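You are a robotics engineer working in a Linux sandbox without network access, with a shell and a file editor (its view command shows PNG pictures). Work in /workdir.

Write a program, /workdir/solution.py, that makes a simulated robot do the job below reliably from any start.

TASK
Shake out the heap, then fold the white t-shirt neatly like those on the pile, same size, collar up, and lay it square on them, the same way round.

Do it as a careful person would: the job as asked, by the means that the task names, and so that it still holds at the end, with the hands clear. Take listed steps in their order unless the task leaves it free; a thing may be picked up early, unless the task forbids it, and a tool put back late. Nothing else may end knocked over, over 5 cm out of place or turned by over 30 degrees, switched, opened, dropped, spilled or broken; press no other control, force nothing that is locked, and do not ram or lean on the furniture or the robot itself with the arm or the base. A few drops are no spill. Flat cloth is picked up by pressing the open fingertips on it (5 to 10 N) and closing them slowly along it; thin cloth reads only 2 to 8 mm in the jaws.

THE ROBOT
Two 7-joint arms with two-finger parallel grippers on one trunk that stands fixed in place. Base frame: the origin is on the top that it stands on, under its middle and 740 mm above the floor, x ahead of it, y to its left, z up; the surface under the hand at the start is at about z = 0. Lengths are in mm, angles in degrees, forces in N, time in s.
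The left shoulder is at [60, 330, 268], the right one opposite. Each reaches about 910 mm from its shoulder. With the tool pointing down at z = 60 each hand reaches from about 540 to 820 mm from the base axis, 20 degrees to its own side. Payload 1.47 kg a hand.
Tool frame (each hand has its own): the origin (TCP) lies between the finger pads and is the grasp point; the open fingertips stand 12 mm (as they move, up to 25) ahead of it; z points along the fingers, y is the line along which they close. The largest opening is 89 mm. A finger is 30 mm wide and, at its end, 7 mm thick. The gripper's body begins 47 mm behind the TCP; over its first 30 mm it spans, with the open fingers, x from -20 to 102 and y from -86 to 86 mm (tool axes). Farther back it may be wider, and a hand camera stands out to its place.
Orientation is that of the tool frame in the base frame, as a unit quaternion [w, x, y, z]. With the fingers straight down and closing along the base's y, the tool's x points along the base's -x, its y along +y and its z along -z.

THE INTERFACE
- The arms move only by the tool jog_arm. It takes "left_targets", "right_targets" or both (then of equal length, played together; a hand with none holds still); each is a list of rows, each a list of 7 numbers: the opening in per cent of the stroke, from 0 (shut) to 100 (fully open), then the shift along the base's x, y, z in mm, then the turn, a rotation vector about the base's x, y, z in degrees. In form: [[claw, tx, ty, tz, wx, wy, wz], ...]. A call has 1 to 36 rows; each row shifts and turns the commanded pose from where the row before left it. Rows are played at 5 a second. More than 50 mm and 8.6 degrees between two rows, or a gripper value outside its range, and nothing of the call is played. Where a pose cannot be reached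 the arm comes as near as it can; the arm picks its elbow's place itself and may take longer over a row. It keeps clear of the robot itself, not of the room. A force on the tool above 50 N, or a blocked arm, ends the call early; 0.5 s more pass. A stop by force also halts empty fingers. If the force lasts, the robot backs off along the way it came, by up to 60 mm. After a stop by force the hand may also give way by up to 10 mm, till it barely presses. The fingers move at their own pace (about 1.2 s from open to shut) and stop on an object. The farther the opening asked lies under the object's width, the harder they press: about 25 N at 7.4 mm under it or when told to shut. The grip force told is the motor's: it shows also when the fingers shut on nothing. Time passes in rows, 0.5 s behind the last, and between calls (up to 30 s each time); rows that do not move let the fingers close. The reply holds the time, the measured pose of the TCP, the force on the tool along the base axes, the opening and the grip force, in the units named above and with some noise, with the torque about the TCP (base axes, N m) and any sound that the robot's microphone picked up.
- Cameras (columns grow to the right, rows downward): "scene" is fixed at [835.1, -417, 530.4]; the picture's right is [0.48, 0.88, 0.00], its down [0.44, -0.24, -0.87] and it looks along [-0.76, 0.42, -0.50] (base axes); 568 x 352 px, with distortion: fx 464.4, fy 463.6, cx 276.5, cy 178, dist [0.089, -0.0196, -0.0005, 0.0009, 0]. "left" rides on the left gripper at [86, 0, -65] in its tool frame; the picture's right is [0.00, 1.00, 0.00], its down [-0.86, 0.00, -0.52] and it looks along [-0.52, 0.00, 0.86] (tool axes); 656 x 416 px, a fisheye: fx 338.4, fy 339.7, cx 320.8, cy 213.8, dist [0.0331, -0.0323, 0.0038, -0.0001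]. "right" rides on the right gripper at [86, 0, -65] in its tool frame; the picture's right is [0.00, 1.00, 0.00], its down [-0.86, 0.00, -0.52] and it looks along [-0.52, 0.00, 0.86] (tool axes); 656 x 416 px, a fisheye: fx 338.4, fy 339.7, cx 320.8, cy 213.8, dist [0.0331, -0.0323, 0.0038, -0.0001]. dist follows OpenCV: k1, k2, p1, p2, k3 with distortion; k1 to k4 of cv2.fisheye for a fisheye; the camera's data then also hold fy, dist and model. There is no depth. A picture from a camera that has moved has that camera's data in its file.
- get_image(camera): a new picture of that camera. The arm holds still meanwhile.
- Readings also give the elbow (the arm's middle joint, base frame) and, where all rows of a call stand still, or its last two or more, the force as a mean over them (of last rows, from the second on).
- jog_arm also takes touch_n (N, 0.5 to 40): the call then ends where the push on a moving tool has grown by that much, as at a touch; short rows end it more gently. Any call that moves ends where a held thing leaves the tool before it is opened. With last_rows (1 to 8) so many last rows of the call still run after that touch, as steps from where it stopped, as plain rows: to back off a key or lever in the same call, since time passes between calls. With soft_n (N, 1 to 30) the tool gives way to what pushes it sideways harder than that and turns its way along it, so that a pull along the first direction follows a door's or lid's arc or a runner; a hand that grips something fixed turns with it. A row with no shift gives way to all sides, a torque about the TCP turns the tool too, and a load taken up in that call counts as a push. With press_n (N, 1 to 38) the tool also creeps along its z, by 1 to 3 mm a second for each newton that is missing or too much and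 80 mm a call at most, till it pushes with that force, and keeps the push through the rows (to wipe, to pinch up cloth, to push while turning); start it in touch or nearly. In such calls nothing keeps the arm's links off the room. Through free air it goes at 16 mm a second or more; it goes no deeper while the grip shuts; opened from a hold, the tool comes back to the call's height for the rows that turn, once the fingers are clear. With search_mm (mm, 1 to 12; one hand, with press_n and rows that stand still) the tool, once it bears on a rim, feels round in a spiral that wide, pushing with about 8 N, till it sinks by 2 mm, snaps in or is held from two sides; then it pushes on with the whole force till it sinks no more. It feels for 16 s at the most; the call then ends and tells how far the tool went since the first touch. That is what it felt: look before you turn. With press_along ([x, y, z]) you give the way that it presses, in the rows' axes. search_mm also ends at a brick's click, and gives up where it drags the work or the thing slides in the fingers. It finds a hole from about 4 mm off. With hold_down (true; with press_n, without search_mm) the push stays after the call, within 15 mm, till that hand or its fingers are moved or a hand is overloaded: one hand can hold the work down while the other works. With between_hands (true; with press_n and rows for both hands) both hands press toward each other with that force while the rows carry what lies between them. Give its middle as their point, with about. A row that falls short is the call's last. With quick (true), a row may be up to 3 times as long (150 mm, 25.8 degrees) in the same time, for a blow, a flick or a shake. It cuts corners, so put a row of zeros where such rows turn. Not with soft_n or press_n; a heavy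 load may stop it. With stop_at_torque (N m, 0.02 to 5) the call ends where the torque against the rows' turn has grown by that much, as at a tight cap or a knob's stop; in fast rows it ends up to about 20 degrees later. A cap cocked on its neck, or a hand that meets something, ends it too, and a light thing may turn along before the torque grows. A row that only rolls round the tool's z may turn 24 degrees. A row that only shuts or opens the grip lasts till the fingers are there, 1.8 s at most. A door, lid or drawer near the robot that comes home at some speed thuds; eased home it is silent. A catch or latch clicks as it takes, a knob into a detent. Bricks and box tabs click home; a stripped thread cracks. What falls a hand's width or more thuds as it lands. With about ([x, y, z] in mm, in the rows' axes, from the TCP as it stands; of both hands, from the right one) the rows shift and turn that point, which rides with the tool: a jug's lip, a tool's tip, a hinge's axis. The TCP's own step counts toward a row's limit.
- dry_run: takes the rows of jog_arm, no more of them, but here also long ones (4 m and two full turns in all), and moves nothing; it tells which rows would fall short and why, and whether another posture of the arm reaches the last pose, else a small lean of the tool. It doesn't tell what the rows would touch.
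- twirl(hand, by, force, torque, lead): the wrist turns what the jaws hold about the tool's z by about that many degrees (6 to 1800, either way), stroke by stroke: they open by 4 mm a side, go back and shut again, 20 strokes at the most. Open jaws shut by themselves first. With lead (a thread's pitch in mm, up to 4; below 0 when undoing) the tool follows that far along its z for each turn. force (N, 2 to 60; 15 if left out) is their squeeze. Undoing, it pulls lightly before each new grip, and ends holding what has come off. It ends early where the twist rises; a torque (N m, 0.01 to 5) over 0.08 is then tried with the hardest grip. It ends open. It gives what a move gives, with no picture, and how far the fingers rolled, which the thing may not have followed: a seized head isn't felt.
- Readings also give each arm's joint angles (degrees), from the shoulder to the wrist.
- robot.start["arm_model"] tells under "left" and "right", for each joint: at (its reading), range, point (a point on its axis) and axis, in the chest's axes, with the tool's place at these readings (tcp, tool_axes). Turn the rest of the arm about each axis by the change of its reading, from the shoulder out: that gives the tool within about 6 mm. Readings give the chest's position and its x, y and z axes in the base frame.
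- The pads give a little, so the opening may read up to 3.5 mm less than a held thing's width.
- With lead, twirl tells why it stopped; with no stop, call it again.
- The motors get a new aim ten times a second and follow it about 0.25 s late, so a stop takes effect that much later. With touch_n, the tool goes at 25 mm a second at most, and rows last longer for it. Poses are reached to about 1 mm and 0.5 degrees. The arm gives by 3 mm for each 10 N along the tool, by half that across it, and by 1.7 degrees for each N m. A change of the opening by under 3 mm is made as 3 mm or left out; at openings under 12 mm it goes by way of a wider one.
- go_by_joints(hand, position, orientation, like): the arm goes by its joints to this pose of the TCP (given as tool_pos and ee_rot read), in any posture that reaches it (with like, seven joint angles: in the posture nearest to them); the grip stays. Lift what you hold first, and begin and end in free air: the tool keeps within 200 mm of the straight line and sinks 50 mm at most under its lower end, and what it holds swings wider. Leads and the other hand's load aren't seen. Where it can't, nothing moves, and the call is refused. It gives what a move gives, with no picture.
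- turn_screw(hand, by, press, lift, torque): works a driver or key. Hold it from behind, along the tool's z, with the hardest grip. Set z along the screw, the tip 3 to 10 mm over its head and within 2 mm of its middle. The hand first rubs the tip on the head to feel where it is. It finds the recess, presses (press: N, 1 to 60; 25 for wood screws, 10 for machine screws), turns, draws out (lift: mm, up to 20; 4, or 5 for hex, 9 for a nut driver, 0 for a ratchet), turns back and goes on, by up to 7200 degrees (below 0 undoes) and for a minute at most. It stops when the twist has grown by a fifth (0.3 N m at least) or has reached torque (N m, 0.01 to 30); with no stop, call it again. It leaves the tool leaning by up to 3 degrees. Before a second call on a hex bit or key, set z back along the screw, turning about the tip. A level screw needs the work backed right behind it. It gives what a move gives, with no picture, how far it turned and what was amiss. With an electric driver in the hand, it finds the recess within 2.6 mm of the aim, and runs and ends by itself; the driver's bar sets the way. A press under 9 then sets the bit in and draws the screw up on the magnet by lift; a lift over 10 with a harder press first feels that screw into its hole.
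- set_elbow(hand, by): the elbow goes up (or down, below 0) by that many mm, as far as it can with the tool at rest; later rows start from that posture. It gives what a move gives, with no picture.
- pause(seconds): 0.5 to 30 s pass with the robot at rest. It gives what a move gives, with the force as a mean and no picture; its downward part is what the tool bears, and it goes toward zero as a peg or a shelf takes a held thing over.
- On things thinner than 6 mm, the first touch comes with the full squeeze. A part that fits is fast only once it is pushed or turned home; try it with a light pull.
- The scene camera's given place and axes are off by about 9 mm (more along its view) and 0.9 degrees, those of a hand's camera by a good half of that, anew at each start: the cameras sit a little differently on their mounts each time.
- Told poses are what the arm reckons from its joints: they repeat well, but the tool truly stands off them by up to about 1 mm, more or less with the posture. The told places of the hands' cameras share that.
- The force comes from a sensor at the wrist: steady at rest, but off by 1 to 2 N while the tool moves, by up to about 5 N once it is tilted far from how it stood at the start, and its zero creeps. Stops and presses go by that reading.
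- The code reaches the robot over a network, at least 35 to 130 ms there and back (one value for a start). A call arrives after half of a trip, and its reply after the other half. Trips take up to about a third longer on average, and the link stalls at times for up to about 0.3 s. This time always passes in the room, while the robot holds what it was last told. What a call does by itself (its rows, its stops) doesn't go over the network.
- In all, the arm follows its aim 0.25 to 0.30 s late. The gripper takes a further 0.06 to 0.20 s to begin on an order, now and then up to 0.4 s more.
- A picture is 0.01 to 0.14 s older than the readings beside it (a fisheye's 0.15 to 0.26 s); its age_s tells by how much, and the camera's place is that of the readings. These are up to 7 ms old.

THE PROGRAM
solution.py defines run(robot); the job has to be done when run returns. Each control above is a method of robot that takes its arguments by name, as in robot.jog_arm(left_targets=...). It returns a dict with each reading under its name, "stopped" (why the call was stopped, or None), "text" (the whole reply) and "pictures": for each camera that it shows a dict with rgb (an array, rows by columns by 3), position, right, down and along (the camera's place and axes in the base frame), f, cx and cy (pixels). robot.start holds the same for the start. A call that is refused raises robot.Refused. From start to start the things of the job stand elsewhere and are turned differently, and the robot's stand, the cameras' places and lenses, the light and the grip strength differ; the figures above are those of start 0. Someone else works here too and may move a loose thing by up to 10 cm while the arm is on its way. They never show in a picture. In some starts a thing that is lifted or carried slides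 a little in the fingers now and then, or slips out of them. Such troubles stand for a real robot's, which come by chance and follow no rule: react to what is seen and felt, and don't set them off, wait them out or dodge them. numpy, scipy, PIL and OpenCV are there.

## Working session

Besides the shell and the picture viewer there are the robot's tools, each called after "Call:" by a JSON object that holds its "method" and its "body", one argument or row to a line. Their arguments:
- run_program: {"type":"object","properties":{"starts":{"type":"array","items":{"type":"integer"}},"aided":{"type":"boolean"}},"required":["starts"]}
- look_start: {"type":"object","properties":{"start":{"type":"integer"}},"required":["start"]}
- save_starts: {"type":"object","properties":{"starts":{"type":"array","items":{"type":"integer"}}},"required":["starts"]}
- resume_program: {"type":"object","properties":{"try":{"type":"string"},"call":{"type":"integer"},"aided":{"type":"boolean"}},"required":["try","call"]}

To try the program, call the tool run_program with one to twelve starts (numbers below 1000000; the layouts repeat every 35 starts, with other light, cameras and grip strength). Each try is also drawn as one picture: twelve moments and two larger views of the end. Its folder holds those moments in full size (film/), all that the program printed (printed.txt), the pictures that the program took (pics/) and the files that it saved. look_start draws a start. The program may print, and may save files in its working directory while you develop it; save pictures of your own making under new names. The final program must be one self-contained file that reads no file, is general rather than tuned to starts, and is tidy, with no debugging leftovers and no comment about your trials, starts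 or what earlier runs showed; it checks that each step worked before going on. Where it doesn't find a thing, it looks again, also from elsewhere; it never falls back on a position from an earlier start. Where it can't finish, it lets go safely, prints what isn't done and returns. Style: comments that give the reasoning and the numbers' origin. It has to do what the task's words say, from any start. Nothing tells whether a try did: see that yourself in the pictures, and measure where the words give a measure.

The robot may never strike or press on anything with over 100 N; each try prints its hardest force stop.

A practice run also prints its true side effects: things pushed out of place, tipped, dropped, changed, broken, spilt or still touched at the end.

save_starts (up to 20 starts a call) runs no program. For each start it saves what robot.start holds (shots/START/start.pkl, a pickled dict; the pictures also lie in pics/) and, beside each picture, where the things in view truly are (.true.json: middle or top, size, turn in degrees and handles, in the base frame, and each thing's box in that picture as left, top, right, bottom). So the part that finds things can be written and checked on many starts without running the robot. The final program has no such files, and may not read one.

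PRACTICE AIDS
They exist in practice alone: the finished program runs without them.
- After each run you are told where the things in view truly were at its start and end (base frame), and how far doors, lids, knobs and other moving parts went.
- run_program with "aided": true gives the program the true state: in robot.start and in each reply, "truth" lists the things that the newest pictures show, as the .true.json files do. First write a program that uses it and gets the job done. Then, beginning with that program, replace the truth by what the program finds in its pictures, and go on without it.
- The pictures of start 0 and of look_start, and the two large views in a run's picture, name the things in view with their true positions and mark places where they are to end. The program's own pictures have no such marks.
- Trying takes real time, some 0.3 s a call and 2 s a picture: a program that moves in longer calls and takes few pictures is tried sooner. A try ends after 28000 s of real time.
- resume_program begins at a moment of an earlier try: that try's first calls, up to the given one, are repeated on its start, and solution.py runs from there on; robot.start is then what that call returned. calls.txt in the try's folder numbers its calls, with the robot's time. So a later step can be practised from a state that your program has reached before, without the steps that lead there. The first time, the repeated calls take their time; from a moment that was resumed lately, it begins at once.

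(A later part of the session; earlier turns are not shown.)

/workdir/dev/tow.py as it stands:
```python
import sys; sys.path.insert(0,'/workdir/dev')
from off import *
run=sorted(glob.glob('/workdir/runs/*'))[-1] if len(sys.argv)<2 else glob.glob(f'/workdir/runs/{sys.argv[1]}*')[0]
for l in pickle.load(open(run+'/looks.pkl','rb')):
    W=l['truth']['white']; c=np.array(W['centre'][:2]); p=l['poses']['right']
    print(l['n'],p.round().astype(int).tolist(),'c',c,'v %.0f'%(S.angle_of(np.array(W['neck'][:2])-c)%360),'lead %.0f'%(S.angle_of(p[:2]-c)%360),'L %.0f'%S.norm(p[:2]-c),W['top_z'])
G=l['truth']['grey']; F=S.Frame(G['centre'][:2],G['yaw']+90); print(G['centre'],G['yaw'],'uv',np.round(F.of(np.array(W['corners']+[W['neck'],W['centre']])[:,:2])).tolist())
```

```bash
cd /workdir && cat src/50*.py src/80*.py dev/logp.py dev/lib2.py dev/res2.py dev/e29.py
```

```text
# ---------------------------------------------------------------- moving
VIEW = {"left": np.array([340.0, 190, 630, 180, 28, 0]), "right": np.array([340.0, -190, 630, 180, 28, 0])}
STILL = [0.0] * 6
FREE_AIR = 55.0     # a TCP this high has its fingertips over spread cloth


class Arms:
    """Plays planned poses as rows and keeps the newest readings."""

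    def __init__(self, robot):
        self.robot, self.reading, self.room = robot, dict(robot.start), None
        self.claw = {hand: 100.0 for hand in HANDS}
        self.chains = {hand: Chain(hand, robot.start["arm_model"][hand]) for hand in HANDS}

    def call(self, control, **arguments):
        reply = getattr(self.robot, control)(**arguments)
        self.reading.update(reply)
        return reply

    def pose(self, hand):
        return pose_of(hand, np.array(self.reading[hand + "_tool_pos"], float),
                       Rotation.from_quat(np.roll(self.reading[hand + "_ee_rot"], -1)))

    def poses(self):
        return {hand: self.pose(hand) for hand in HANDS}

    def angles(self, hand):
        return np.array(self.reading[hand + "_joint angles"], float)

    def force(self, hand):
        return np.array(self.reading[hand + "_contact_force"], float)

    def holds(self, hand, least=1.0):
        """Pinched cloth reads 2 to 8 mm, a bunch of it a little more."""
        return self.claw[hand] == 0 and least < self.reading[hand + "_width"] < 20

    def picture(self, hand):
        return self.call("get_image", camera=hand)["pictures"][hand]

    def jog(self, steps, **options):
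        """Plays {hand: rows without the claw}."""
        for first in range(0, len(next(iter(steps.values()))), 36):
            targets = {hand + "_targets": [[float(k) for k in (self.claw[hand], *row)]
                                           for row in rows[first:first + 36]]
                       for hand, rows in steps.items()}
            reply = self.call("jog_arm", **targets, **options)
            if reply["stopped"] or "out of reach" in reply["text"]:
                raise Trouble(f"a move ended early ({reply['stopped'] or 'out of reach'})")

    def set_claws(self, hands, claw, **options):
        self.claw.update({hand: claw for hand in hands})
        self.jog({hand: [STILL] for hand in hands}, **options)

    def move(self, stops, step=48.0):
        """Goes through the stops by rows, halting to reset the elbows before they stray into anything.

        That takes free air, so the way back up from a low end is looked at as well."""
        moving, start, least = list(stops[-1]), self.poses(), 0
        rows = len(tracks_through(start, stops, step)[moving[0]]) - 1
        back_up = {hand: eased(hand, [*pose[:2], max(pose[2], HOVER), *pose[3:]], self.room) for hand, pose in stops[-1].items()}
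        tracks = tracks_through(start, [*stops, back_up], step)
        while rows:
            wanted = np.minimum(clearance(tracks, self.room), 15) - 10
            if least:
                self.reset_elbows(tracks, wanted)
            gaps = clearance(tracks, self.room, self.postures(tracks))
            tight = np.flatnonzero(gaps < wanted)
            halts = [k for k in range(least, rows) if all(tracks[hand][k, 2] > FREE_AIR for hand in moving)]
            count = max((k for k in halts if k < tight[0]), default=halts[0]) if halts and len(tight) else rows
            rows, least = rows - count, 2
            if gaps[:count + 1].min() < min(gaps[0], 0) - 20:
                raise Trouble("an arm would touch something")
            steps = {}
            for hand in moving:
                track, tracks[hand] = tracks[hand][:count + 1], tracks[hand][count:]
                steps[hand] = [[*(b - a)[:3], *(rotation(b) * rotation(a).inv()).as_rotvec(degrees=True)]
                               for a, b in zip(track, track[1:])]
            self.jog(steps)

    def postures(self, tracks):
        return {hand: self.chains[hand].follow(self.angles(hand), tracks[hand]) for hand in HANDS}

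    def reset_elbows(self, tracks, wanted):
        """Swings the elbows to where the coming rows, most of all the next ones, get the wanted gaps."""
        def lack(postures):
            return np.maximum(wanted - clearance(tracks, self.room, postures), 0) @ 0.85 ** np.arange(len(wanted))

        for hand in HANDS:
            chain, pose, postures = self.chains[hand], self.pose(hand), self.postures(tracks)
            lacks = {third: lack({**postures, hand: chain.follow(chain.angles_for(pose, third), tracks[hand])})
                     for third in (0, -12, 12, -24, 24)}
            third = min(lacks, key=lacks.get)
            if lacks[third] < 0.7 * lack(postures) and pose[2] > FREE_AIR:
                with suppress(self.robot.Refused):
                    self.go_by_joints(hand, pose, third)

    def go_by_joints(self, hand, pose, third=0.0):
        reply = self.call("go_by_joints", hand=hand, position=pose[:3].tolist(),
                          orientation=np.roll(rotation(pose).as_quat(), 1).tolist(),
                          like=self.chains[hand].angles_for(pose, third).tolist())
        if reply["stopped"]:
            raise Trouble(f"a move ended early ({reply['stopped']})")

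    def travel(self, goal):
        """Takes the hands through free air to {hand: pose}, where their elbows are on top."""
        refused = []
        for attempt in range(6):
            moves = route(self.chains, {hand: self.angles(hand) for hand in HANDS}, self.poses(), goal,
                          self.room, refused)
            try:
                for hand, pose in moves or []:
                    self.go_by_joints(hand, pose)
                if moves is not None:
                    return
            except self.robot.Refused:
                refused.append(np.append(self.pose(hand), pose))
            if moves is None or attempt % 2:
                self.back_off()
        raise Trouble("no clear way for the arms")

    def back_off(self):
        """Shifts each hand a little, level or upward, to where its arm has the most room."""
        shifts = np.array([[*(80 * way(a)), rise, 0, 0, 0] for a in range(0, 360, 30) for rise in (0, 60)])
        for hand in HANDS:
            poses = self.poses()
            ends = poses[hand] + shifts
            gaps = [clearance({**{other: pose[None] for other, pose in poses.items()},
                               hand: np.linspace(poses[hand], end, 4)}, self.room) for end in ends]
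            best = np.argmax([gap[1:].min() + gap[-1] for gap in gaps])
            if gaps[best][0] < min(gaps[best][-1], 60):
                with suppress(Trouble):
                    self.move([{hand: ends[best]}])

    def rise(self, hands):
        """Takes those of the hands that are low straight up, clear of the cloth."""
        low = {hand: pose for hand, pose in self.poses().items() if hand in hands and pose[2] < HOVER + 20}
        if low:
            self.move([{hand: eased(hand, [*pose[:2], max(pose[2] + 60, HOVER), *pose[3:]], self.room)
                        for hand, pose in low.items()}])

    def take_view_posture(self):
        """The arms start with the last joint at its end; this puts it in mid range."""
        for order in (HANDS, HANDS[::-1]):
            with suppress(self.robot.Refused):
                for hand in order:
                    self.go_by_joints(hand, VIEW[hand])
                return
        raise GiveUp("the arms cannot be raised for a look at the table")


def run(robot):
    job = Job(robot)
    try:
        job.survey()
        for attempts_left in range(9, -1, -1):
            try:
                faults = job.attempt()
                print("Not done well: " + ", ".join(faults) if faults else "The shirt lies folded on the pile.")
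                return
            except (Trouble, robot.Refused, ValueError) as trouble:      # ValueError: a fit to an outline failed
                if not attempts_left or job.arms.reading["time"] > PATIENCE + 300:
                    raise GiveUp(trouble) from None
                print(f"Starting over: {trouble}")
                say('TROUBLE', __import__('traceback').format_exc()[-500:])
                job.set_down()
    except (GiveUp, Trouble, robot.Refused) as reason:
        say('STOP', __import__('traceback').format_exc()[-500:])
        if job.room and job.room.pile:
            with suppress(Trouble, robot.Refused):
                job.set_down()
        print(f"Not done: the shirt is not folded on the pile ({reason}).")


# ---- development only: log of calls with truth
import time as _time, pickle as _pickle
_T0 = _time.time(); _LOG = open('log.txt', 'w'); TRUTH = {}; _N = [0]; _SAVED = []
def _i(v): return str([round(float(x)) for x in np.ravel(v)]).replace(' ', '')
def say(*a): print(*[_i(x) if isinstance(x, np.ndarray) else (round(x, 2) if isinstance(x, float) else x) for x in a], file=_LOG, flush=True)
def _truth(r):
    for t in r.get('truth', []): TRUTH[t['name'].split()[-2] if 'shirt' in t['name'] else t['name']] = t
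_call = Arms.call
def _logged(self, control, **k):
    import inspect
    if not _N[0]: _truth(self.robot.start)
    who = [f.function for f in inspect.stack()[1:7] if f.function not in ('jog', 'move', 'call', 'set_claws', 'picture', 'run', '<module>')][:2]
    try: r = _call(self, control, **k)
    except Exception as e:
        say('REFUSED', control, who, str(e)[:300]); raise
    _N[0] += 1; _truth(r); R = self.reading
    if control == 'get_image':
        W = TRUTH.get('white')
        say(f"{_N[0]} t={R['time']:.0f} pic {k['camera']}", *(['own', _i(W['own_corners'][0]), _i(W['own_corners'][1]), _i(W['own_corners'][2]), _i(W['own_corners'][3]), 'neck', _i(W['neck']), 'top', W['top_z']] if W and 'own_corners' in W else []))
        _SAVED.append(dict(n=_N[0], cam=k['camera'], truth=dict(TRUTH), poses=self.poses()))
        _pickle.dump(_SAVED, open('looks.pkl', 'wb'))
    else:
        say(f"{_N[0]} [{_time.time()-_T0:.0f}] t={R['time']:.0f} {'<'.join(who)}", *[f"{h[0].upper()}{_i(self.pose(h))} w{R[h+'_width']} F{_i(R[h+'_contact_force'])} e{norm(elbow_up(h,self.pose(h)[None])[0][0]-R[h+'_elbow']):.0f}" for h in HANDS], r['stopped'] or '', *[l[:80] for l in r['text'].split('\n') if 'out of reach' in l])
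    return r
Arms.call = _logged

_shot = Job.shot
def _shot2(self, hand):
    s = _shot(self, hand); _SAVED[-1]['mount'] = self.mount[hand].copy(); _pickle.dump(_SAVED, open('looks.pkl', 'wb')); return s
Job.shot = _shot2

_survey = Job.survey
def _survey2(self):
    _survey(self); R = self.room; P = R.pile; G = TRUTH.get('grey')
    _pickle.dump(dict(eye=self.eye, mount=self.mount[self.eye].tolist(), table=np.packbits(R.table).tobytes(), basket=np.packbits(R.off_basket < 0).tobytes(), walls=[(o.tolist(), float(d)) for o, d in R.walls],
        pile=(P.frame.origin.tolist(), P.frame.angle, float(P.width), float(P.length), P.ink.tolist(), float(P.light))), open('room.pkl', 'wb'))
    say('surveyed', P.frame.origin, P.frame.angle, float(P.width), float(P.length), *(['err', P.frame.origin - G['centre'][:2], float(wrap(P.frame.angle - G['yaw'] - 90))] if G else []), 'walls', [(round(float(angle_of(o))), round(d)) for o, d in R.walls])
Job.survey = _survey2
def trail(c0,a0,c1,a1,L,k0=0.4,k1=0.6,n=24):
    d=norm(c1-c0); P=np.array([c0,c0+k0*d*way(a0),c1-k1*d*way(a1),c1]); t=np.linspace(0,1,n)[:,None]
    c=(1-t)**3*P[0]+3*t*(1-t)**2*P[1]+3*t*t*(1-t)*P[2]+t**3*P[3]; D=np.diff(P,axis=0); T=unit((1-t)**2*D[0]+2*t*(1-t)*D[1]+t*t*D[2])
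    return c+L*T, np.unwrap(angle_of(T),period=360)
def grab(j,hand,point,closing,opening,other,yaw=None,ground=4,turn=0):
    ys=yaws_for(hand,point,closing); mid=heading(hand,point)+180; y=min(ys,key=lambda y:abs(y+turn/2-mid)) if yaw is None else yaw
    st=np.array([*point,ground+PINCH_HEIGHT,y,0,0]); ov=eased(hand,st+[0,0,90,0,0,0],j.room)
    j.pinch(Plan(0,{hand:ov,OTHER[hand]:np.array(other,float)},{hand:st},[]),opening); return y
def top(j,guess,z=16):
    cloth=j.look(z); P,w,l=squared(cloth.mask,Frame(cloth.middle,guess)); say('packet',P.origin,P.angle,w,l); return P,w,l
def resumed(robot,key=None):
    W=[t for t in robot.start['truth'] if 'white' in t['name']][0]
    if not key: d,key=min((norm(np.subtract(c,W['centre']))+norm(np.subtract(k,W['neck'])),a) for a in CTX if a!='model' for n,c,k in CTX[a]['states'])
    C=CTX[key]; say('ctx',key)
    robot.start.setdefault('arm_model',CTX['model']); j=Job(robot); j.eye=C['eye']; j.mount[j.eye]=np.array(C['mount']); R=Room.__new__(Room)
    un=lambda b:np.unpackbits(np.frombuffer(b,np.uint8))[:MIDDLE.size].reshape(MIDDLE.shape)>0
    R.shunned=[]; R.table=un(C['table']); R.on_table=depth_in(R.table); R.off_basket=-depth_in(un(C['basket'])); R.walls=[(np.array(o),x) for o,x in C['walls']]
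    p=C['pile']; R.set_pile(Pile(Frame(p[0],p[1]),p[2],p[3],np.array(p[4]),p[5])); j.room=j.arms.room=R
    for h in HANDS: j.arms.claw[h]=round(robot.start[h+'_width']/0.888) if robot.start[h+'_width']>15 else 0
    return j,key
def guarded(f):
    def run(robot):
        try: f(robot)
        except Exception as e:
            import traceback; say(traceback.format_exc()); print('CRASH',repr(e))
    return run
@guarded
def run(robot):
    global PATIENCE
    PATIENCE=0
    j,key=resumed(robot,'017:11'); shirt=Frame([288,-260],72)
    j.shake_out=lambda: find_hem(j.look())[0]
    print(j.attempt())
```

```bash
cd /workdir && cat src/70*.py
```

```text
# ---------------------------------------------------------------- the job
PATIENCE = 1000.0       # s; until then, a result that is not neat is done over


class Job:
    def __init__(self, robot):
        self.arms = Arms(robot)
        self.room = self.eye = self.places = None
        self.mount = {hand: np.zeros(6) for hand in HANDS}

    # ------------------------------------------------------------ looking
    def shot(self, hand):
        return Shot(self.arms.picture(hand), self.arms.poses(), hand, self.mount[hand])

    def pile_in(self, shot):
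        return find_pile(Map(shot, PILE_TOP, self.room.table), self.room.table)

    def views(self, *places):
        """Shots from those of the places (arguments of `view`) that the arm can get to."""
        for place in places:
            with suppress(Trouble):
                yield self.view(*place)

    def survey(self):
        """Finds the table, what stands on it and round it, and the true place of one hand's camera."""
        self.arms.take_view_posture()
        shots = {hand: self.shot(hand) for hand in HANDS}
        self.room = self.arms.room = Room(list(shots.values()))
        pile = self.pile_in(shots["left"]) or self.pile_in(shots["right"])
        for self.eye in HANDS:
            y = SHOULDER[self.eye][1]
            pile = pile or next(filter(None, map(self.pile_in, self.views([[330, y]], [[400, y / 2], 520]))), None)
        if not pile:
            raise GiveUp("the pile is not to be seen")
        self.room.set_pile(pile)
        # The hand nearer to the pile will take the shirt there, and its camera does the looking.
        self.eye = pile.hand
        if not self.calibrate(shots[self.eye]):
            self.calibrate(self.look_at_pile())
        # Leaning back, the camera sees the table's rear edge.
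        back = list(islice(self.views([[330, 0], 500, -8], [[360, SHOULDER[self.eye][1] / 3], 500, -8]), 1))
        shot = self.view([300, 0])
        self.room = self.arms.room = Room([shot, *back, shots[self.eye].remounted(self.mount[self.eye])])
        self.room.set_pile(self.pile_in(shot) or pile)

    def hold_eye(self, pose):
        """Takes the eye's hand to a pose and the other arm as far from it as it goes; tells if it can."""
        pose = eased(self.eye, pose, self.room)
        options = [{self.eye: pose, OTHER[self.eye]: rest} for rest in rests(OTHER[self.eye], self.room)]
        gaps = [clearance({hand: np.array([poses[hand]] * 2) for hand in HANDS}, self.room).min() for poses in options]
        for poses, gap in zip(options, gaps):
            if gap > max(SAFE_GAP, min(max(gaps), AMPLE_GAP) - 5):
                self.arms.travel(poses)
                if self.arms.claw[self.eye] < 100:      # wide open, the fingers hide least
                    self.arms.set_claws([self.eye], 100)
                return True
        return False

    def view(self, point, height=630, lean=25):
        """A shot from over this point; leaning by 31 degrees, the camera would look straight down."""
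        if not self.hold_eye([*point, height, 180, lean, 0]):
            raise Trouble("the arms cannot get into place for a look")
        return self.shot(self.eye)

    def calibrate(self, first):
        """Fits the eye's mount to the pile's print, seen in this shot and more; tells if it could."""
        hand, side = self.eye, -np.sign(SHOULDER[self.eye][1])
        ink = (self.pile_in(first) or self.room.pile).ink
        out = heading(hand, ink)
        sightings = [(first, print_dots(first, ink))]
        # Views near and far, with the hand turned both ways and the print in different parts
        # of the picture: (turn, height, shift toward the middle, shift outward, lean).
        for turn, height, inward, outward, lean in ((90, 400, 240, 0, 25), (90, 150, 120, 0, 0),
                                                    (-45, 150, 0, 0, 0), (-90, 380, 0, 80, 0)):
            point = ink + inward * way(out + 90 * side) + outward * way(out)
            if self.hold_eye([*point, height, heading(hand, point) + 180 + side * turn, *(lean * way(out))]):
                shot = self.shot(hand)
                sightings.append((shot, print_dots(shot, ink)))
        count = max(len(dots) for _, dots in sightings)
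        sightings = [(shot, dots) for shot, dots in sightings if len(dots) == count]
        mount = camera_mount(sightings) if count > 1 and len(sightings) > 2 else None
        say('calib', len(sightings), count, FITS and np.round(FITS[-1].x[:7], 1).tolist(), FITS and float(np.abs(FITS[-1].fun).max()))
        if mount is not None:
            self.mount[hand] = mount
        return mount is not None

    def note_pile(self, shot, least=0.0):
        """Updates the pile's place, if the shot shows it bare and at least this far from the known one."""
        known, pile = self.room.pile, self.pile_in(shot)
        if pile and abs(pile.light - known.light) < 0.12 and abs(pile.width / known.width - 1) < 0.05 \
                and abs(pile.length / known.length - 1) < 0.05:
            moved = norm(pile.corners() - known.corners()).max()
            if moved >= least:
                self.room.set_pile(pile)
            if moved > 20:
                self.places = None

    def look(self, height=6):
        """The shirt as it lies now; if it is not all in view, from other places too."""
        cloth = None
        points = [[300, 0], [330, -200], [330, 200]]
        for point in points:
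            shot = self.view(point)
            self.note_pile(shot, 12)
            with suppress(Trouble):
                cloth = Cloth(Map(shot, height, self.room.table), self.room)
                if cloth.whole or point is not points[0]:
                    return cloth
                points[1] = np.clip(cloth.middle - [40, 0], [240, -230], [400, 230])
        if cloth:
            return cloth
        raise GiveUp("the white shirt is not to be seen")

    def look_at_pile(self):
        return self.view(self.room.pile.frame.origin - [30, 0], 480)

    # ------------------------------------------------------------ handling
    def pinch(self, plan, opening=50, least=1.0):
        """Sets the plan's hands on the cloth and gathers at least this much (mm) between their fingers."""
        hands = list(plan.start)
        say('  pinch', float(plan.worth), *[(h[0], np.round(p).astype(int).tolist()) for h, p in plan.start.items()])
        try:
            self.arms.travel(plan.over)
            self.arms.set_claws(hands, opening)
            self.arms.move([plan.start])
            press = dict(press_n=7, press_along=[0, 0, -1])
            self.arms.jog({hand: [STILL] * 7 for hand in hands}, **press)
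            self.arms.set_claws(hands, 0, **press)
            if not all(self.arms.holds(hand, least) for hand in hands):
                self.arms.set_claws(hands, 35)
                self.arms.rise(hands)
                raise Missed("a pinch took no cloth")
        except Trouble:
            self.room.shunned += plan.start.values()
            raise
        return hands

    def check_hold(self, hands):
        if not all(map(self.arms.holds, hands)):
            raise Trouble("the shirt slipped out of a hand")

    def carry(self, stops, step=48.0):
        try:
            self.arms.move(stops, step)
        except Trouble:
            if all(map(self.arms.holds, stops[-1])):        # not a slip, so the way is at fault
                self.room.shunned += stops[-1].values()
            raise
        self.check_hold(stops[-1])

    def let_go(self, hands, away, way_out=((12, 10), (20, 95))):
        """Opens a little and leaves in the direction `away`, off the cloth's edge, by (run, rise)."""
        self.arms.set_claws(hands, 35)
        poses = self.arms.poses()
        self.arms.move([{hand: eased(hand, poses[hand] + [*(run * way(away)), rise, 0, 0, 0], self.room)
                         for hand in hands} for run, rise in way_out])

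    def set_down(self):
        """After a mishap: whatever is still held goes down on the table, and the hands open."""
        holding = [hand for hand in HANDS if self.arms.holds(hand) and self.arms.pose(hand)[2] > HOVER + 20][:1]
        self.arms.set_claws([hand for hand in HANDS if hand not in holding], 50)
        for hand in holding:
            point = GRID.reshape(-1, 2)[self.room.workable.argmax()]
            pose = eased(hand, [*point, HOVER, heading(hand, point) + 180, 0, 0], self.room)
            with suppress(Trouble):
                self.arms.travel({hand: pose, OTHER[hand]: rests(OTHER[hand], self.room)[0]})
            self.arms.set_claws([hand], 50)
        with suppress(Trouble):
            self.arms.rise(HANDS)

    def insist(self, faults):
        """Starts over for any fault, as long as there is time for that."""
        if faults and self.arms.reading["time"] < PATIENCE:
            raise Trouble(", ".join(faults))

    def shake(self, hands, direction):
        """Quick strokes to and fro, which make folds and sleeves fall out."""
        poses = self.arms.poses()
        stroke = max((np.array([*(length * way(direction)), 0, 0, 0, 0]) for length in (70, -70)),
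                     key=lambda shift: min(SAFE_GAP, clearance(
                         tracks_through(poses, [{hand: poses[hand] + shift for hand in hands}]), self.room).min()))
        self.arms.jog({hand: [stroke, STILL, -stroke, STILL] * 2 for hand in hands}, quick=True)
        self.check_hold(hands)

    def stretch(self, hands, longest):
        """Parts the hands until the cloth between them is taut (it gives about 0.1 N a mm)."""
        line = self.arms.pose(hands[0])[:2] - self.arms.pose(hands[1])[:2]
        span, line = norm(line), unit(line)
        while span < longest - 6:
            pull = (self.arms.force(hands[1]) - self.arms.force(hands[0]))[:2] @ line / 2
            if pull > 1.8:
                return span - 6
            step = min(16 if pull < 0.8 else 8, (longest - span) / 2)
            poses = self.arms.poses()
            self.carry([{hand: eased(hand, poses[hand] + [*(side * step * line), 0, 0, 0, 0], self.room)
                         for hand, side in zip(hands, (1, -1))}])
            span += 2 * step
        return span

    def lay(self, plan, frame):
        """Lifts the shirt, stretches it if two hands hold it, shakes it and lays it down."""
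        say('lay to', frame.origin, frame.angle)
        hands = self.pinch(plan)
        self.carry(plan.stops[:LIFTED])
        down = plan.stops[LIFTED:]
        if len(hands) == 2:
            line = down[-1]["left"][:2] - down[-1]["right"][:2]
            inward = np.array([*((norm(line) - self.stretch(hands, norm(line))) / 2 * unit(line)), 0, 0, 0, 0])
            say('  span', float(norm(line) - 2 * norm(inward)))
            down = [{"left": stop["left"] - inward, "right": stop["right"] + inward} for stop in down]
        self.shake(hands, frame.angle)
        self.carry(down)
        self.let_go(hands, frame.angle)
        return frame

    def turn_over(self, plan, opening):
        if not plan:
            raise Trouble("the arms cannot make a fold where the shirt lies")
        hands = self.pinch(plan, opening)
        self.carry(plan.stops, 35)
        self.let_go(hands, angle_of(plan.stops[-1]["left"][:2] - plan.start["left"][:2]))

    # ------------------------------------------------------------ shaking out
    def draw_out(self, cloth, tips):
        """Lifts the shirt by one tip, shakes it and draws it out; what hung lowest then trails."""
        hang = 550      # from a hem corner to the far sleeve
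        frames = layings([(0, 0), (0, 60 - hang), (0, 10 - hang)], list(product((-90, 90), (-120, -250, -400))),
                         [(-60, -hang - 50), (60, -hang - 50)], self.room)
        for tip in tips:
            spot = cloth.spot(tip)
            hands = [hand for hand in HANDS if plan_for({hand: (spot, [])}, self.room)]
            found = best_laying(frames[:80], lambda frame: best_of(
                dragging_plan(hand, spot, hang, frame, self.room) for hand in hands))
            if found:
                return self.lay(*found)
        raise GiveUp("no part of the shirt can be reached")

    def spread(self, cloth, tips):
        """Lays the shirt from two of its tips, stretched; gives the frame, or None if it cannot."""
        hang = 370      # under the line between two corners
        spots = [cloth.spot(tip) for tip in tips]
        pairs = hand_orders(spots, self.room)
        for span in (540, 480):     # the diagonal; failing room for that, from sleeve to sleeve
            frames = layings([(span / 2 - 15, 0), (15 - span / 2, 0), (150, 20 - hang), (-150, 20 - hang)],
                             list(product((-160, 0, 160), (-100, -250, -hang))), curtain(hang), self.room)
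            found = best_laying(frames, lambda frame: best_of(
                laying_plan(pair, span, hang, frame, self.room) for pair in pairs), 12)
            if found:
                return self.lay(*found)
        return None

    def can_fold(self, shirt):
        """Whether the shirt lies nearly as well for what follows as in the best place."""
        self.places = self.places or folding_places(self.room)
        if not self.places:
            raise GiveUp("there is no room to fold the shirt")
        ease = ease_of_folding(shirt, self.room)
        say('  ease', float(ease), 'best', float(self.places[0][0]))
        return ease > self.places[0][0] - 45

    def lay_by_hem(self, cloth, shirt, face_up):
        """Lays the shirt out by its hem, face down if its face is known. Gives the frame, or
        None if it cannot, and whether the face is up afterwards."""
        self.places = self.places or folding_places(self.room)
        task = (cloth.hem_spots(shirt), shirt.angle, face_up, self.places, self.room)
        found = hem_laying(*task)
        say('hem', shirt.origin, shirt.angle, 'face_up', face_up, 'ink', len(cloth.ink), 'direct', bool(found), len(self.places))
        found = found or hem_shifting(*task)
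        if not found:
            return None, None
        plan, frame, turns = found
        say('  turns', turns)
        self.lay(plan, frame)
        return frame, None if face_up is None else face_up != turns

    def shake_out(self):
        """Gets the shirt to lie flat and face down where it can be folded.

        What hangs lowest from one tip is a corner, and what hangs lowest from that is the
        corner opposite. Held by those two, a third corner hangs lowest; with the farther of
        the two it makes the pair of sleeves or of hem corners. Laid from the sleeves, the hem
        shows, and laid from the hem, the shirt lies flat."""
        laid, face_up, done, misses = None, None, [], 0
        while len(done) < 16 and misses < 6:
            cloth = self.look()
            shirt, likeness = find_hem(cloth)
            say('state', float(likeness), done)
            if likeness > 0.86 and cloth.lies_flat(shirt):
                face_up = len(cloth.ink) > 40
                if not face_up and self.can_fold(shirt):
                    return shirt
            try:
                step, frame = "hem", None
                if likeness > 0.86 and done[-4:] != ["hem"] * 4:
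                    frame, face_up = self.lay_by_hem(cloth, shirt, face_up)
                if not frame:
                    face_up = None
                    step, frame = self.unfold(cloth, laid, done, misses)
                laid, misses = frame, 0
                done.append(step)
            except Missed:
                misses += 1
        raise Trouble("the shirt does not come to lie flat")

    def unfold(self, cloth, laid, done, misses):
        """Spreads the shirt or draws it out, as the last laying allows; gives which, and the frame."""
        tips = []
        if laid:
            tips.append(cloth.farthest(laid.angle + 180))
            ends = [cloth.farthest(laid.angle + turn) for turn in ((0,) if done[-1] == "draw" else (70, -70))]
            other = max(ends, key=lambda end: norm(end - tips[0]))
            say('  tips', float(norm(tips[0] - other)))
            corners = done[-1] != "draw" or norm(tips[0] - other) > 480 or done[-3:] == ["draw"] * 3
            if corners and "draw" in done[-6:] and done[-3:] != ["spread"] * 3 and misses < 2:
                frame = self.spread(cloth, [tips[0], other])
                if frame:
                    return "spread", frame
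        tips += cloth.tips()
        skipped = misses // 2 % len(tips)
        return "draw", self.draw_out(cloth, tips[skipped:] + tips[:skipped])

    # ------------------------------------------------------------ folding
    def persist(self, step, shirt, height):
        """Looks and does a step, again if a pinch takes nothing; someone may have moved the shirt."""
        for _ in range(3):
            with suppress(Missed):
                return step(self.look(height), shirt)
        raise Trouble("the fingers get no hold of the shirt")

    def half_width(self):
        """Of the shirt with its sides folded in; the last fold and the tow widen it a little."""
        return (self.room.pile.width - 2) / 2

    def fold_side(self, cloth, shirt, side, line):
        """Folds in a side with its sleeve, about the line |u| = `line`."""
        u, v = shirt.of(cloth.edge)
        sleeve = np.clip(v[np.argmax(np.where(v > 260, side * u + 0.1 * v, -np.inf))] - 12, 335, 385)
        corner = cloth.ends(shirt, side * (cloth.side(shirt, side, [40]) - 25))[0][0] + 20
        places = list(zip(cloth.side(shirt, side, [sleeve, corner]) - [10, 6], [sleeve, corner]))
        say('flap', side, np.array(places), line)
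        # Closing the fingers draws the whole shirt toward them, by 7 mm at the sleeve and 16 at the hem.
        self.turn_over(flap_plan(shirt, side, places, line + np.array([7, 16]), self.room), 50)
        return shirt

    def fold_first_side(self, cloth, shirt):
        hem = cloth.along_sides(shirt, (1, -1), 250)[0]
        return self.fold_side(cloth, Frame(hem.origin, angle_of(cloth.neck(hem) - hem.origin)), 1, self.half_width())

    def fold_second_side(self, cloth, shirt):
        """Parallel to the first; where that is off, width and collar share the error."""
        edge, strays = cloth.along_sides(shirt, (1,), 430)
        shirt = Frame(edge.at(-self.half_width(), 0), edge.angle)
        neck = shirt.of(cloth.neck(shirt))[0]
        say('one flap: stray', float(np.ptp(strays)), 'neck', float(neck), 'other side', cloth.side(shirt, -1, [40, 240]))
        if np.ptp(strays) > 25 or abs(neck) > 25 or not abs(cloth.side(shirt, -1, [40])[0] - HALF_BODY) < 35:
            raise Trouble("the first side is not folded in straight")
        return self.fold_side(cloth, shirt, -1, self.half_width() - neck / 2)

    def fold_collar(self, cloth, shirt):
        """Turns the collar's half over onto the hem's, which brings the front to the top."""
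        pile = self.room.pile
        shirt, edges = cloth.along_sides(shirt, (1, -1), 430)
        widths, (neck, length) = edges[0] - edges[1], shirt.of(cloth.neck(shirt))
        say('strip', widths[::3], 'neck', float(neck), 'len', float(length))
        if widths.max() > pile.width + 45 or abs(length - SHIRT_LENGTH) > 35:
            raise Trouble("the second side is not folded in")
        if widths.max() > pile.width + 26 or np.median(widths) < pile.width - 22 or abs(neck) > 20:
            self.insist(["the sides are not folded in evenly"])
        across = edges[:, -1] + [-17, 17]
        places = list(zip(across, cloth.ends(shirt, across)[1] - 12))
        # The bend takes up 8 mm of the upper half, the tow shortens it by 12, and 6 are to spare.
        self.turn_over(halving_plan(shirt, places, 2 * (length - pile.length - 26), self.room), 60)
        return Frame(shirt.at(0, 108), shirt.angle + 180)

    # ------------------------------------------------------------ stacking
    def tow(self, plan, frame):
        """Tows the folded shirt to a frame. A pinch that reads under 4.5 mm has only the upper
        half, and the shirt would unfold."""
        hand, = self.pinch(plan, 70, 4.5)
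        self.carry(plan.stops, 45)
        # On its way out the inner finger strokes the pinch's pleat flat.
        self.let_go([hand], angle_of(plan.stops[-1][hand][:2] - frame.origin), ((8, 4), (45, 6), (50, 90)))

    def stack(self, cloth, frame):
        """Tows the shirt onto the pile; first to a better place, if it lies too askew for that."""
        for may_stage in (True, True, False):
            folded = Folded(cloth, frame.angle)
            self.insist(folded.faults(self.room.pile, 8))
            self.note_pile(self.look_at_pile())
            task = folded.frame, (folded.width, folded.length), self.room
            plan = stacking_plan(*task)
            staging = may_stage and (not plan or plan.worth < 0) and staging_plan(*task)
            say('stack', plan and float(plan.worth), 'staging', staging and (float(staging[0].worth), staging[1].origin.round().tolist(), staging[1].angle))
            if not staging or plan and plan.worth > staging[0].worth - 10:
                break
            self.tow(*staging)
            cloth, frame = self.look(16), staging[1]
        if not plan:
            raise Trouble("the arm cannot take the shirt to the pile")
        self.tow(plan, self.room.pile.frame)

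    def square_up(self):
        """Looks at the shirt on the pile and pulls it into place; gives what is still amiss."""
        pile = self.room.pile
        for pulls_left in (3, 2, 1, 0):
            shot = self.look_at_pile()
            under, cloth = (Cloth(Map(shot, PILE_TOP + rise, self.room.table), self.room, True) for rise in (0, 14))
            say('pile was', pile.frame.origin, pile.frame.angle)
            pile.frame = pile_under(under.view, under.mask, pile)
            say('pile now', pile.frame.origin, pile.frame.angle)
            self.room.set_pile(pile)
            folded = Folded(cloth, pile.frame.angle)
            faults, off = folded.faults(pile), folded.off_edges(pile)
            plan = pulls_left and (faults or off > 15) and nudging_plan(folded, self.room)
            if not plan:
                break
            with suppress(Missed):
                self.tow(plan, pile.frame)
        return faults + ["it does not lie square on the pile"] * int(off > 22)

    def attempt(self):
        """The whole job, from any state of the shirt; gives what is still amiss."""
        shirt = self.shake_out()
        # Each step checks the one before; the outline lies higher with each fold.
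        for step, height in ((self.fold_first_side, 6), (self.fold_second_side, 8), (self.fold_collar, 10),
                             (self.stack, 16)):
            shirt = self.persist(step, shirt, height)
        faults = self.square_up()
        self.insist(faults)
        return faults
```

```bash
cd /workdir && sed -n 120,175p runs/038_start11/calls.txt | cut -c1-110; grep -n "" runs/038_start11/log.txt | sed -n 30,60p | cut -c1-220; cat dev/pics.py dev/post.sh
```

```text
120 248.6 s jog_arm
121 251.2 s jog_arm
122 252.6 s jog_arm
123 253.8 s jog_arm
124 256.5 s go_by_joints
125 259.5 s go_by_joints
126 261.2 s jog_arm
127 261.3 s get_image
128 264.9 s go_by_joints
129 267.3 s go_by_joints
130 269.4 s jog_arm
131 270.6 s jog_arm
132 272.7 s jog_arm
133 278.3 s jog_arm
134 282.2 s jog_arm
135 283.8 s go_by_joints
136 285.2 s jog_arm
137 286.6 s jog_arm
138 288.1 s jog_arm
139 290.1 s go_by_joints
140 292.5 s go_by_joints
141 294.6 s go_by_joints
142 297.0 s jog_arm
143 297.1 s get_image
144 300.0 s go_by_joints
145 300.1 s get_image
146 304.6 s go_by_joints
147 306.1 s go_by_joints
148 307.5 s jog_arm
149 308.5 s jog_arm
150 310.5 s jog_arm
151 312.7 s jog_arm
152 318.7 s jog_arm
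153 319.9 s jog_arm
154 321.2 s jog_arm
155 324.1 s go_by_joints
156 326.2 s go_by_joints
157 326.2 s get_image
158 329.3 s go_by_joints
159 329.3 s get_image
160 332.4 s go_by_joints
161 333.8 s jog_arm
162 334.9 s jog_arm
163 336.9 s jog_arm
164 339.6 s jog_arm
165 345.7 s jog_arm
166 347.2 s go_by_joints
167 349.0 s jog_arm
168 350.2 s jog_arm
169 351.8 s jog_arm
170 353.8 s go_by_joints
171 355.5 s jog_arm
172 355.6 s get_image
173 357.9 s go_by_joints
174 359.3 s jog_arm
175 360.3 s jog_arm
30:24 [124] t=254 let_go<turn_over L[427,198,128,249,-19,7] w31.5 F[0,0,0] e3 R[347,-153,131,249,-19,7] w30.9 F[0,0,0] e22 
31:25 [128] t=256 go_by_joints<travel L[380,330,520,180,5,0] w31.5 F[-1,0,0] e1 R[347,-153,131,249,-19,7] w30.9 F[0,0,0] e21 
32:26 [130] t=260 go_by_joints<travel L[380,330,520,180,5,0] w31.5 F[0,0,0] e1 R[300,0,630,180,28,5] w30.9 F[0,0,0] e1 
33:27 [130] t=261 hold_eye<view L[380,330,520,180,5,0] w31.5 F[0,0,0] e0 R[300,0,630,180,28,5] w88.5 F[0,0,0] e0 
34:28 t=261 pic right own [421,203,6] [488,198,13] [403,-145,12] [324,-159,21] neck [308,-244,2] top 40.0
35:strip [192,201,200,203,203,204,203,202,200] neck 5.8 len 485.88
36:  pinch 6.41 ('r', [390, -237, 42, 161, -13, 5]) ('l', [235, -190, 42, 161, 13, -5])
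37:29 [135] t=265 go_by_joints<travel L[236,-190,131,161,13,-5] w31.5 F[0,0,0] e2 R[300,0,630,180,28,5] w88.5 F[0,0,0] e0 
38:30 [136] t=267 go_by_joints<travel L[235,-190,130,161,13,-5] w31.5 F[0,1,0] e2 R[390,-237,130,161,-13,5] w88.5 F[0,0,0] e3 
39:31 [137] t=269 pinch<turn_over L[235,-190,129,161,13,-5] w53.7 F[-1,0,0] e2 R[390,-237,130,161,-13,5] w53.7 F[0,0,0] e3 
40:32 [139] t=271 pinch<turn_over L[234,-189,42,161,13,-5] w53.7 F[-1,0,0] e2 R[390,-236,42,161,-13,5] w53.7 F[0,0,0] e2 
41:33 [151] t=273 pinch<turn_over L[234,-190,30,161,13,-5] w54.3 F[-1,2,6] e0 R[391,-235,28,161,-13,5] w54.3 F[0,1,7] e2 
42:34 [183] t=278 pinch<turn_over L[235,-191,32,161,14,-5] w3.9 F[0,2,7] e0 R[392,-235,31,161,-13,5] w5.7 F[1,1,7] e2 
43:35 [201] t=282 carry<turn_over L[353,161,113,161,8,-19] w3.3 F[-1,0,0] e95 R[504,102,112,161,-15,-6] w5.7 F[0,0,0] e11 
44:36 [208] t=284 go_by_joints<reset_elbows L[352,161,113,161,8,-19] w3.3 F[-1,0,0] e13 R[504,102,112,161,-15,-6] w5.7 F[0,0,0] e11 
45:37 [215] t=285 carry<turn_over L[374,223,42,161,7,-23] w3.3 F[-1,0,1] e13 R[524,162,44,161,-4,3] w5.7 F[0,0,2] e14 
46:38 [222] t=287 let_go<turn_over L[374,223,42,161,7,-23] w31.2 F[-1,0,0] e13 R[524,162,43,161,-4,3] w30.9 F[0,0,0] e14 
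47:39 [228] t=288 let_go<turn_over L[380,242,137,161,6,-23] w31.2 F[-1,0,0] e48 R[531,181,138,161,0,7] w30.9 F[0,0,0] e13 
48:40 [231] t=290 go_by_joints<travel L[380,242,136,161,6,-23] w31.2 F[-1,0,0] e48 R[531,181,329,162,8,16] w30.9 F[0,0,0] e2 
49:41 [232] t=292 go_by_joints<travel L[380,242,136,161,6,-23] w31.2 F[-1,0,0] e48 R[300,1,630,180,29,5] w30.9 F[0,0,0] e1 
50:42 [233] t=295 go_by_joints<travel L[380,330,520,180,5,0] w31.2 F[-1,0,0] e1 R[300,1,630,180,29,5] w30.9 F[0,0,0] e1 
51:43 [235] t=297 hold_eye<view L[380,330,520,180,5,0] w31.2 F[0,0,0] e1 R[300,0,630,180,29,5] w88.5 F[0,0,0] e2 
52:44 t=297 pic right own [413,201,6] [490,199,11] [478,103,9] [413,99,11] neck [453,162,38] top 56.0
53:  folded [418,109] 76.61 210.0 215.0 out 6.13 fill 0.92 collar 4.77 ink 250
54:45 [238] t=300 go_by_joints<travel L[380,330,520,180,5,0] w31.2 F[0,0,0] e1 R[378,-420,480,180,25,0] w88.5 F[0,0,0] e3 
55:46 t=300 pic right own [413,201,6] [490,199,11] [478,103,9] [413,99,11] neck [453,162,38] top 56.0
56:stack None staging (7.66575053067676, [180.0, 105.0], -73.38757275228038)
57:  pinch 7.67 ('l', [481, 4, 46, 231, 0, 0])
58:47 [243] t=305 go_by_joints<travel L[481,5,134,231,0,0] w31.2 F[0,1,0] e2 R[378,-420,480,180,25,0] w88.5 F[0,0,0] e4 
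59:48 [244] t=306 go_by_joints<travel L[481,5,134,231,0,0] w31.2 F[0,1,0] e3 R[380,-330,520,180,5,0] w88.5 F[0,0,0] e1 
60:49 [245] t=308 pinch<tow L[481,5,134,231,0,0] w62.4 F[0,0,0] e3 R[380,-330,520,180,5,0] w88.5 F[0,0,0] e0 
import sys; sys.path.insert(0,'/workdir/dev')
from off import *
from fin import local,marks
# all pictures of a run, each cropped about the shirt's true centre
run=sorted(glob.glob('/workdir/runs/*'))[-1] if len(sys.argv)<2 or sys.argv[1]=='-' else glob.glob(f'/workdir/runs/{sys.argv[1]}*')[0]
L=looks(run); cams=sys.argv[2].split(',') if len(sys.argv)>2 else ['left','right','scene']; ims=[]; N=int(sys.argv[3]) if len(sys.argv)>3 else 240
for l in L:
    if l['cam'] not in cams: continue
    p=load(l['file']); c=np.array(l['truth']['white']['centre'],float); q=np.array([p['right'],p['down'],p['along']])@(c-p['position']); r=np.hypot(*q[:2]); t=np.arctan2(r,q[2])
    at=np.array([p['cx'],p['cy']])+p['f']*q[:2]/r*(np.tan(t) if l['cam']=='scene' else t); half=p['f']*200/np.linalg.norm(q)
    im=cv2.imread(l['file']); k=N/2/half*(1 if l['cam']=='scene' else -1); im=cv2.warpAffine(im,np.array([[k,0,N/2-k*at[0]],[0,k,N/2-k*at[1]]]),(N,N),flags=cv2.INTER_CUBIC).astype(float)
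    im=np.clip(im*min(1.8,230/np.percentile(im,99)),0,255).astype(np.uint8).copy(); cv2.putText(im,str(l['n'])+l['cam'][0],(2,14),0,.5,(0,255,255),1); ims.append(im)
sheet(ims,min(len(ims),1600//N),'/workdir/out/a.png')
W=L[-1]['truth']; print({k:(v['centre'],v.get('yaw'),v.get('top_z')) for k,v in W.items()})
#!/bin/sh
cd /workdir; python3 dev/pics.py - left,right,scene ${2:-260} >/dev/null; cp out/a.png out/b$1.png; python3 dev/tow.py | tail -2; grep -o "R\[.*" $(ls -d runs/* | tail -1)/log.txt | grep " w[0-9]\.[0-9]" | sed -n '1p;$p'
```

```bash
cd /workdir && cat dev/off.py | head -60; cat dev/fin.py | head -50; python3 dev/pics.py 038 right 400
```

```text
import sys,glob,pickle,json,numpy as np,cv2,types,os
sys.path.insert(0,'/workdir/dev')
from cam import load; from sheet import sheet
S=types.ModuleType('S'); exec(compile(''.join(open(f).read() for f in sorted(glob.glob('/workdir/src/*.py'))),'ALL','exec'),S.__dict__)
def looks(run,mount=None):
    L=pickle.load(open(run+'/looks.pkl','rb'))
    fs=[f for f in sorted(glob.glob(run+'/pics/*.png')) if not os.path.basename(f).startswith('000')]
    assert len(fs)>=len(L),(len(fs),len(L))
    fs=fs[-len(L):] if len(fs)>len(L) else fs
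    for l,f in zip(L,fs):
        l['file']=f
        if l['cam']!='scene':
            m=l.get('mount',np.zeros(6)) if mount is None else mount[l['cam']]
            l['shot']=S.Shot(load(f),l['poses'],l['cam'],m)
    return L
def crop(im,box):
    x0,x1,y0,y1=box; g=S.GRID[0,0]
    return im[int((x0-g[0])/2):int((x1-g[0])/2),int((y0-g[1])/2):int((y1-g[1])/2)]
def colour(shot,z=0,dim=True):
    c,seen=shot.from_above(z); im=(np.exp(c)-4).clip(0,255).astype(np.uint8)[:,:,::-1].copy()
    if dim: im[~seen]//=3
    return im
def px(p): return np.round((np.asarray(p)-S.GRID[0,0])[...,::-1]/2).astype(np.int32)
def poly(im,P,c,closed=True): cv2.polylines(im,[px(P)],closed,c,1)
def dot(im,p,c,r=3): cv2.circle(im,px(p[:2]).tolist(),r,c,-1)
def cont(im,m,c): cv2.drawContours(im,cv2.findContours(m.astype(np.uint8),cv2.RETR_LIST,cv2.CHAIN_APPROX_NONE)[0],-1,c,1)
NAMES='u1 u2 elb f1 f2 f3 wr fl g190 g140 b+ b- cam fin+ fin-'.split()
def why(tracks,room,post=None):
    out=[]; B={}
    for h in S.HANDS:
        P=tracks[h]; e,w,sp=post[h] if post else S.elbow_up(h,P); b=S.arm_balls(h,P,e,w); B[h]=b; fl,z=b[...,:2],b[...,2]
        if len(P)<2: continue
        G={'mast':S.norm(fl)-S.MAST_RADIUS,'room':room.gap(fl,z),'pile':room.over_pile(fl,z)}
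        for side in S.HANDS:
            c=np.hypot(S.norm(fl-S.SHOULDER[side][:2]),np.maximum(z-268,0))-60
            if side==h: c[:,:7]=np.inf
            G['col'+side[0]]=c
        zz=z.copy(); zz[:,-2:]=999; G['table']=zz
        for n,g in G.items():
            g=g-S.BALL_RADII; i,k=np.unravel_index(g.argmin(),g.shape); out.append((g.min(),f'{h[0]}:{n}:{NAMES[k]}@{i}/{len(P)}'))
        i=sp.argmin(); out.append((sp[i]+10,f'{h[0]}:limit@{i}/{len(P)}{P[i].round().astype(int).tolist()}'))
    g=S.norm(B['left'][:,:,None]-B['right'][:,None])-S.BALL_RADII[:,None]-S.BALL_RADII; i,a,b=np.unravel_index(g.argmin(),g.shape); out.append((g.min(),f'pair:{NAMES[a]}-{NAMES[b]}@{i}/{len(g)}'))
    return [f'{g:.0f} {n}' for g,n in sorted(out) if g<=5]
# result on the pile: top view with the true pile outline and measures.  fin.py 032 033 017:2
import sys; sys.path.insert(0,'/workdir/dev')
from off import *
def local(shot,F,z,half=190,k=1.0):
    g=np.arange(-half,half,1/k); P=F.at(-g[None],-g[:,None]); at=shot.pixels(np.concatenate([P,np.full(P.shape[:2]+(1,),z)],-1)).astype(np.float32)
    im=cv2.remap(shot.picture['rgb'],at,None,cv2.INTER_CUBIC)[:,:,::-1].astype(float); return np.clip(im*225/np.percentile(im,98),0,255).astype(np.uint8).copy(),lambda p:np.round((half-np.stack(F.of(p),-1))*k).astype(np.int32)
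def marks(im,to,l):
    W=l['truth'].get('white')
    for c,col in zip(W['own_corners']+[W['neck']],[(0,0,255)]*2+[(255,0,0)]*2+[(0,200,0)]): cv2.circle(im,to(np.array(c[:2])).tolist(),2,col,-1)
def result(run,name,l=None):
    l=l or [l for l in looks(run) if l['cam']!='scene' and 'grey' in l['truth']][-1]; G=l['truth']['grey']; F=S.Frame(G['centre'][:2],G['yaw']+90); W=l['truth']['white']
    im,to=local(l['shot'],F,56,160); g=cv2.GaussianBlur(im.astype(np.float32).mean(2),(0,0),1); m=S.ndi.binary_fill_holes(g>0.8*np.median(g[100:220,100:220])); lab,n=S.ndi.label(S.ndi.binary_opening(m,iterations=2)); m=lab==lab[160,160]
    txt=''
    if m.sum()>20000:
        r,c=np.nonzero(m); e=[]
        for M in (m,m[:,::-1],m.T,m.T[:,::-1]):
            rows=M[M.any(1)]; x=160-rows.argmax(1); k=len(x); e.append((np.median(x[k//6:-k//6]),x.max()))
        (_,_),(a,b),t=cv2.minAreaRect(np.column_stack([c,r]).astype(np.float32)); e=np.array(e)
        txt=f'size {e[0,0]+e[1,0]:.0f}x{e[2,0]+e[3,0]:.0f} edges(L,R,collar,fold) {(e[:,0]-[107.5,107.5,122,122]).round().astype(int).tolist()} max {(e[:,1]-[107.5,107.5,122,122]).round().astype(int).tolist()} turn {S.wrap(t,90):.0f} fill {m.sum()/a/b:.2f}'
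    cv2.polylines(im,[to(F.at(np.array([-1,1,1,-1])*107.5,np.array([-1,-1,1,1])*122))],True,(0,0,255),1); marks(im,to,l); cv2.putText(im,name,(2,14),0,.5,(0,255,255),1)
    print(name,txt,'neck',np.round(F.of(np.array(W['neck'][:2]))).astype(int).tolist(),'top',W['top_z']); return im
if __name__=='__main__':
    ims=[]
    for a in sys.argv[1:]:
        k,*s=a.split(':')
        for run in ([f'runs/{k}_start{x}' for x in s[0].split(',')] if s else sorted(glob.glob(f'runs/{k}_*'))):
            try: ims.append(result(run,run[5:].replace('_start',':')))
            except Exception as e: print(run,repr(e))
    sheet(ims,min(len(ims),5 if len(ims)<11 else 6),'out/a.png')
{'white': ([421.0, -384.0, 50.0], None, 92.0), 'black': ([404.0, -422.0, 10.0], 92.0, None), 'grey': ([406.0, -427.0, 31.0], 95.0, None), 'washing basket': ([26.0, -602.0, 45.0], 2.0, None)}
```

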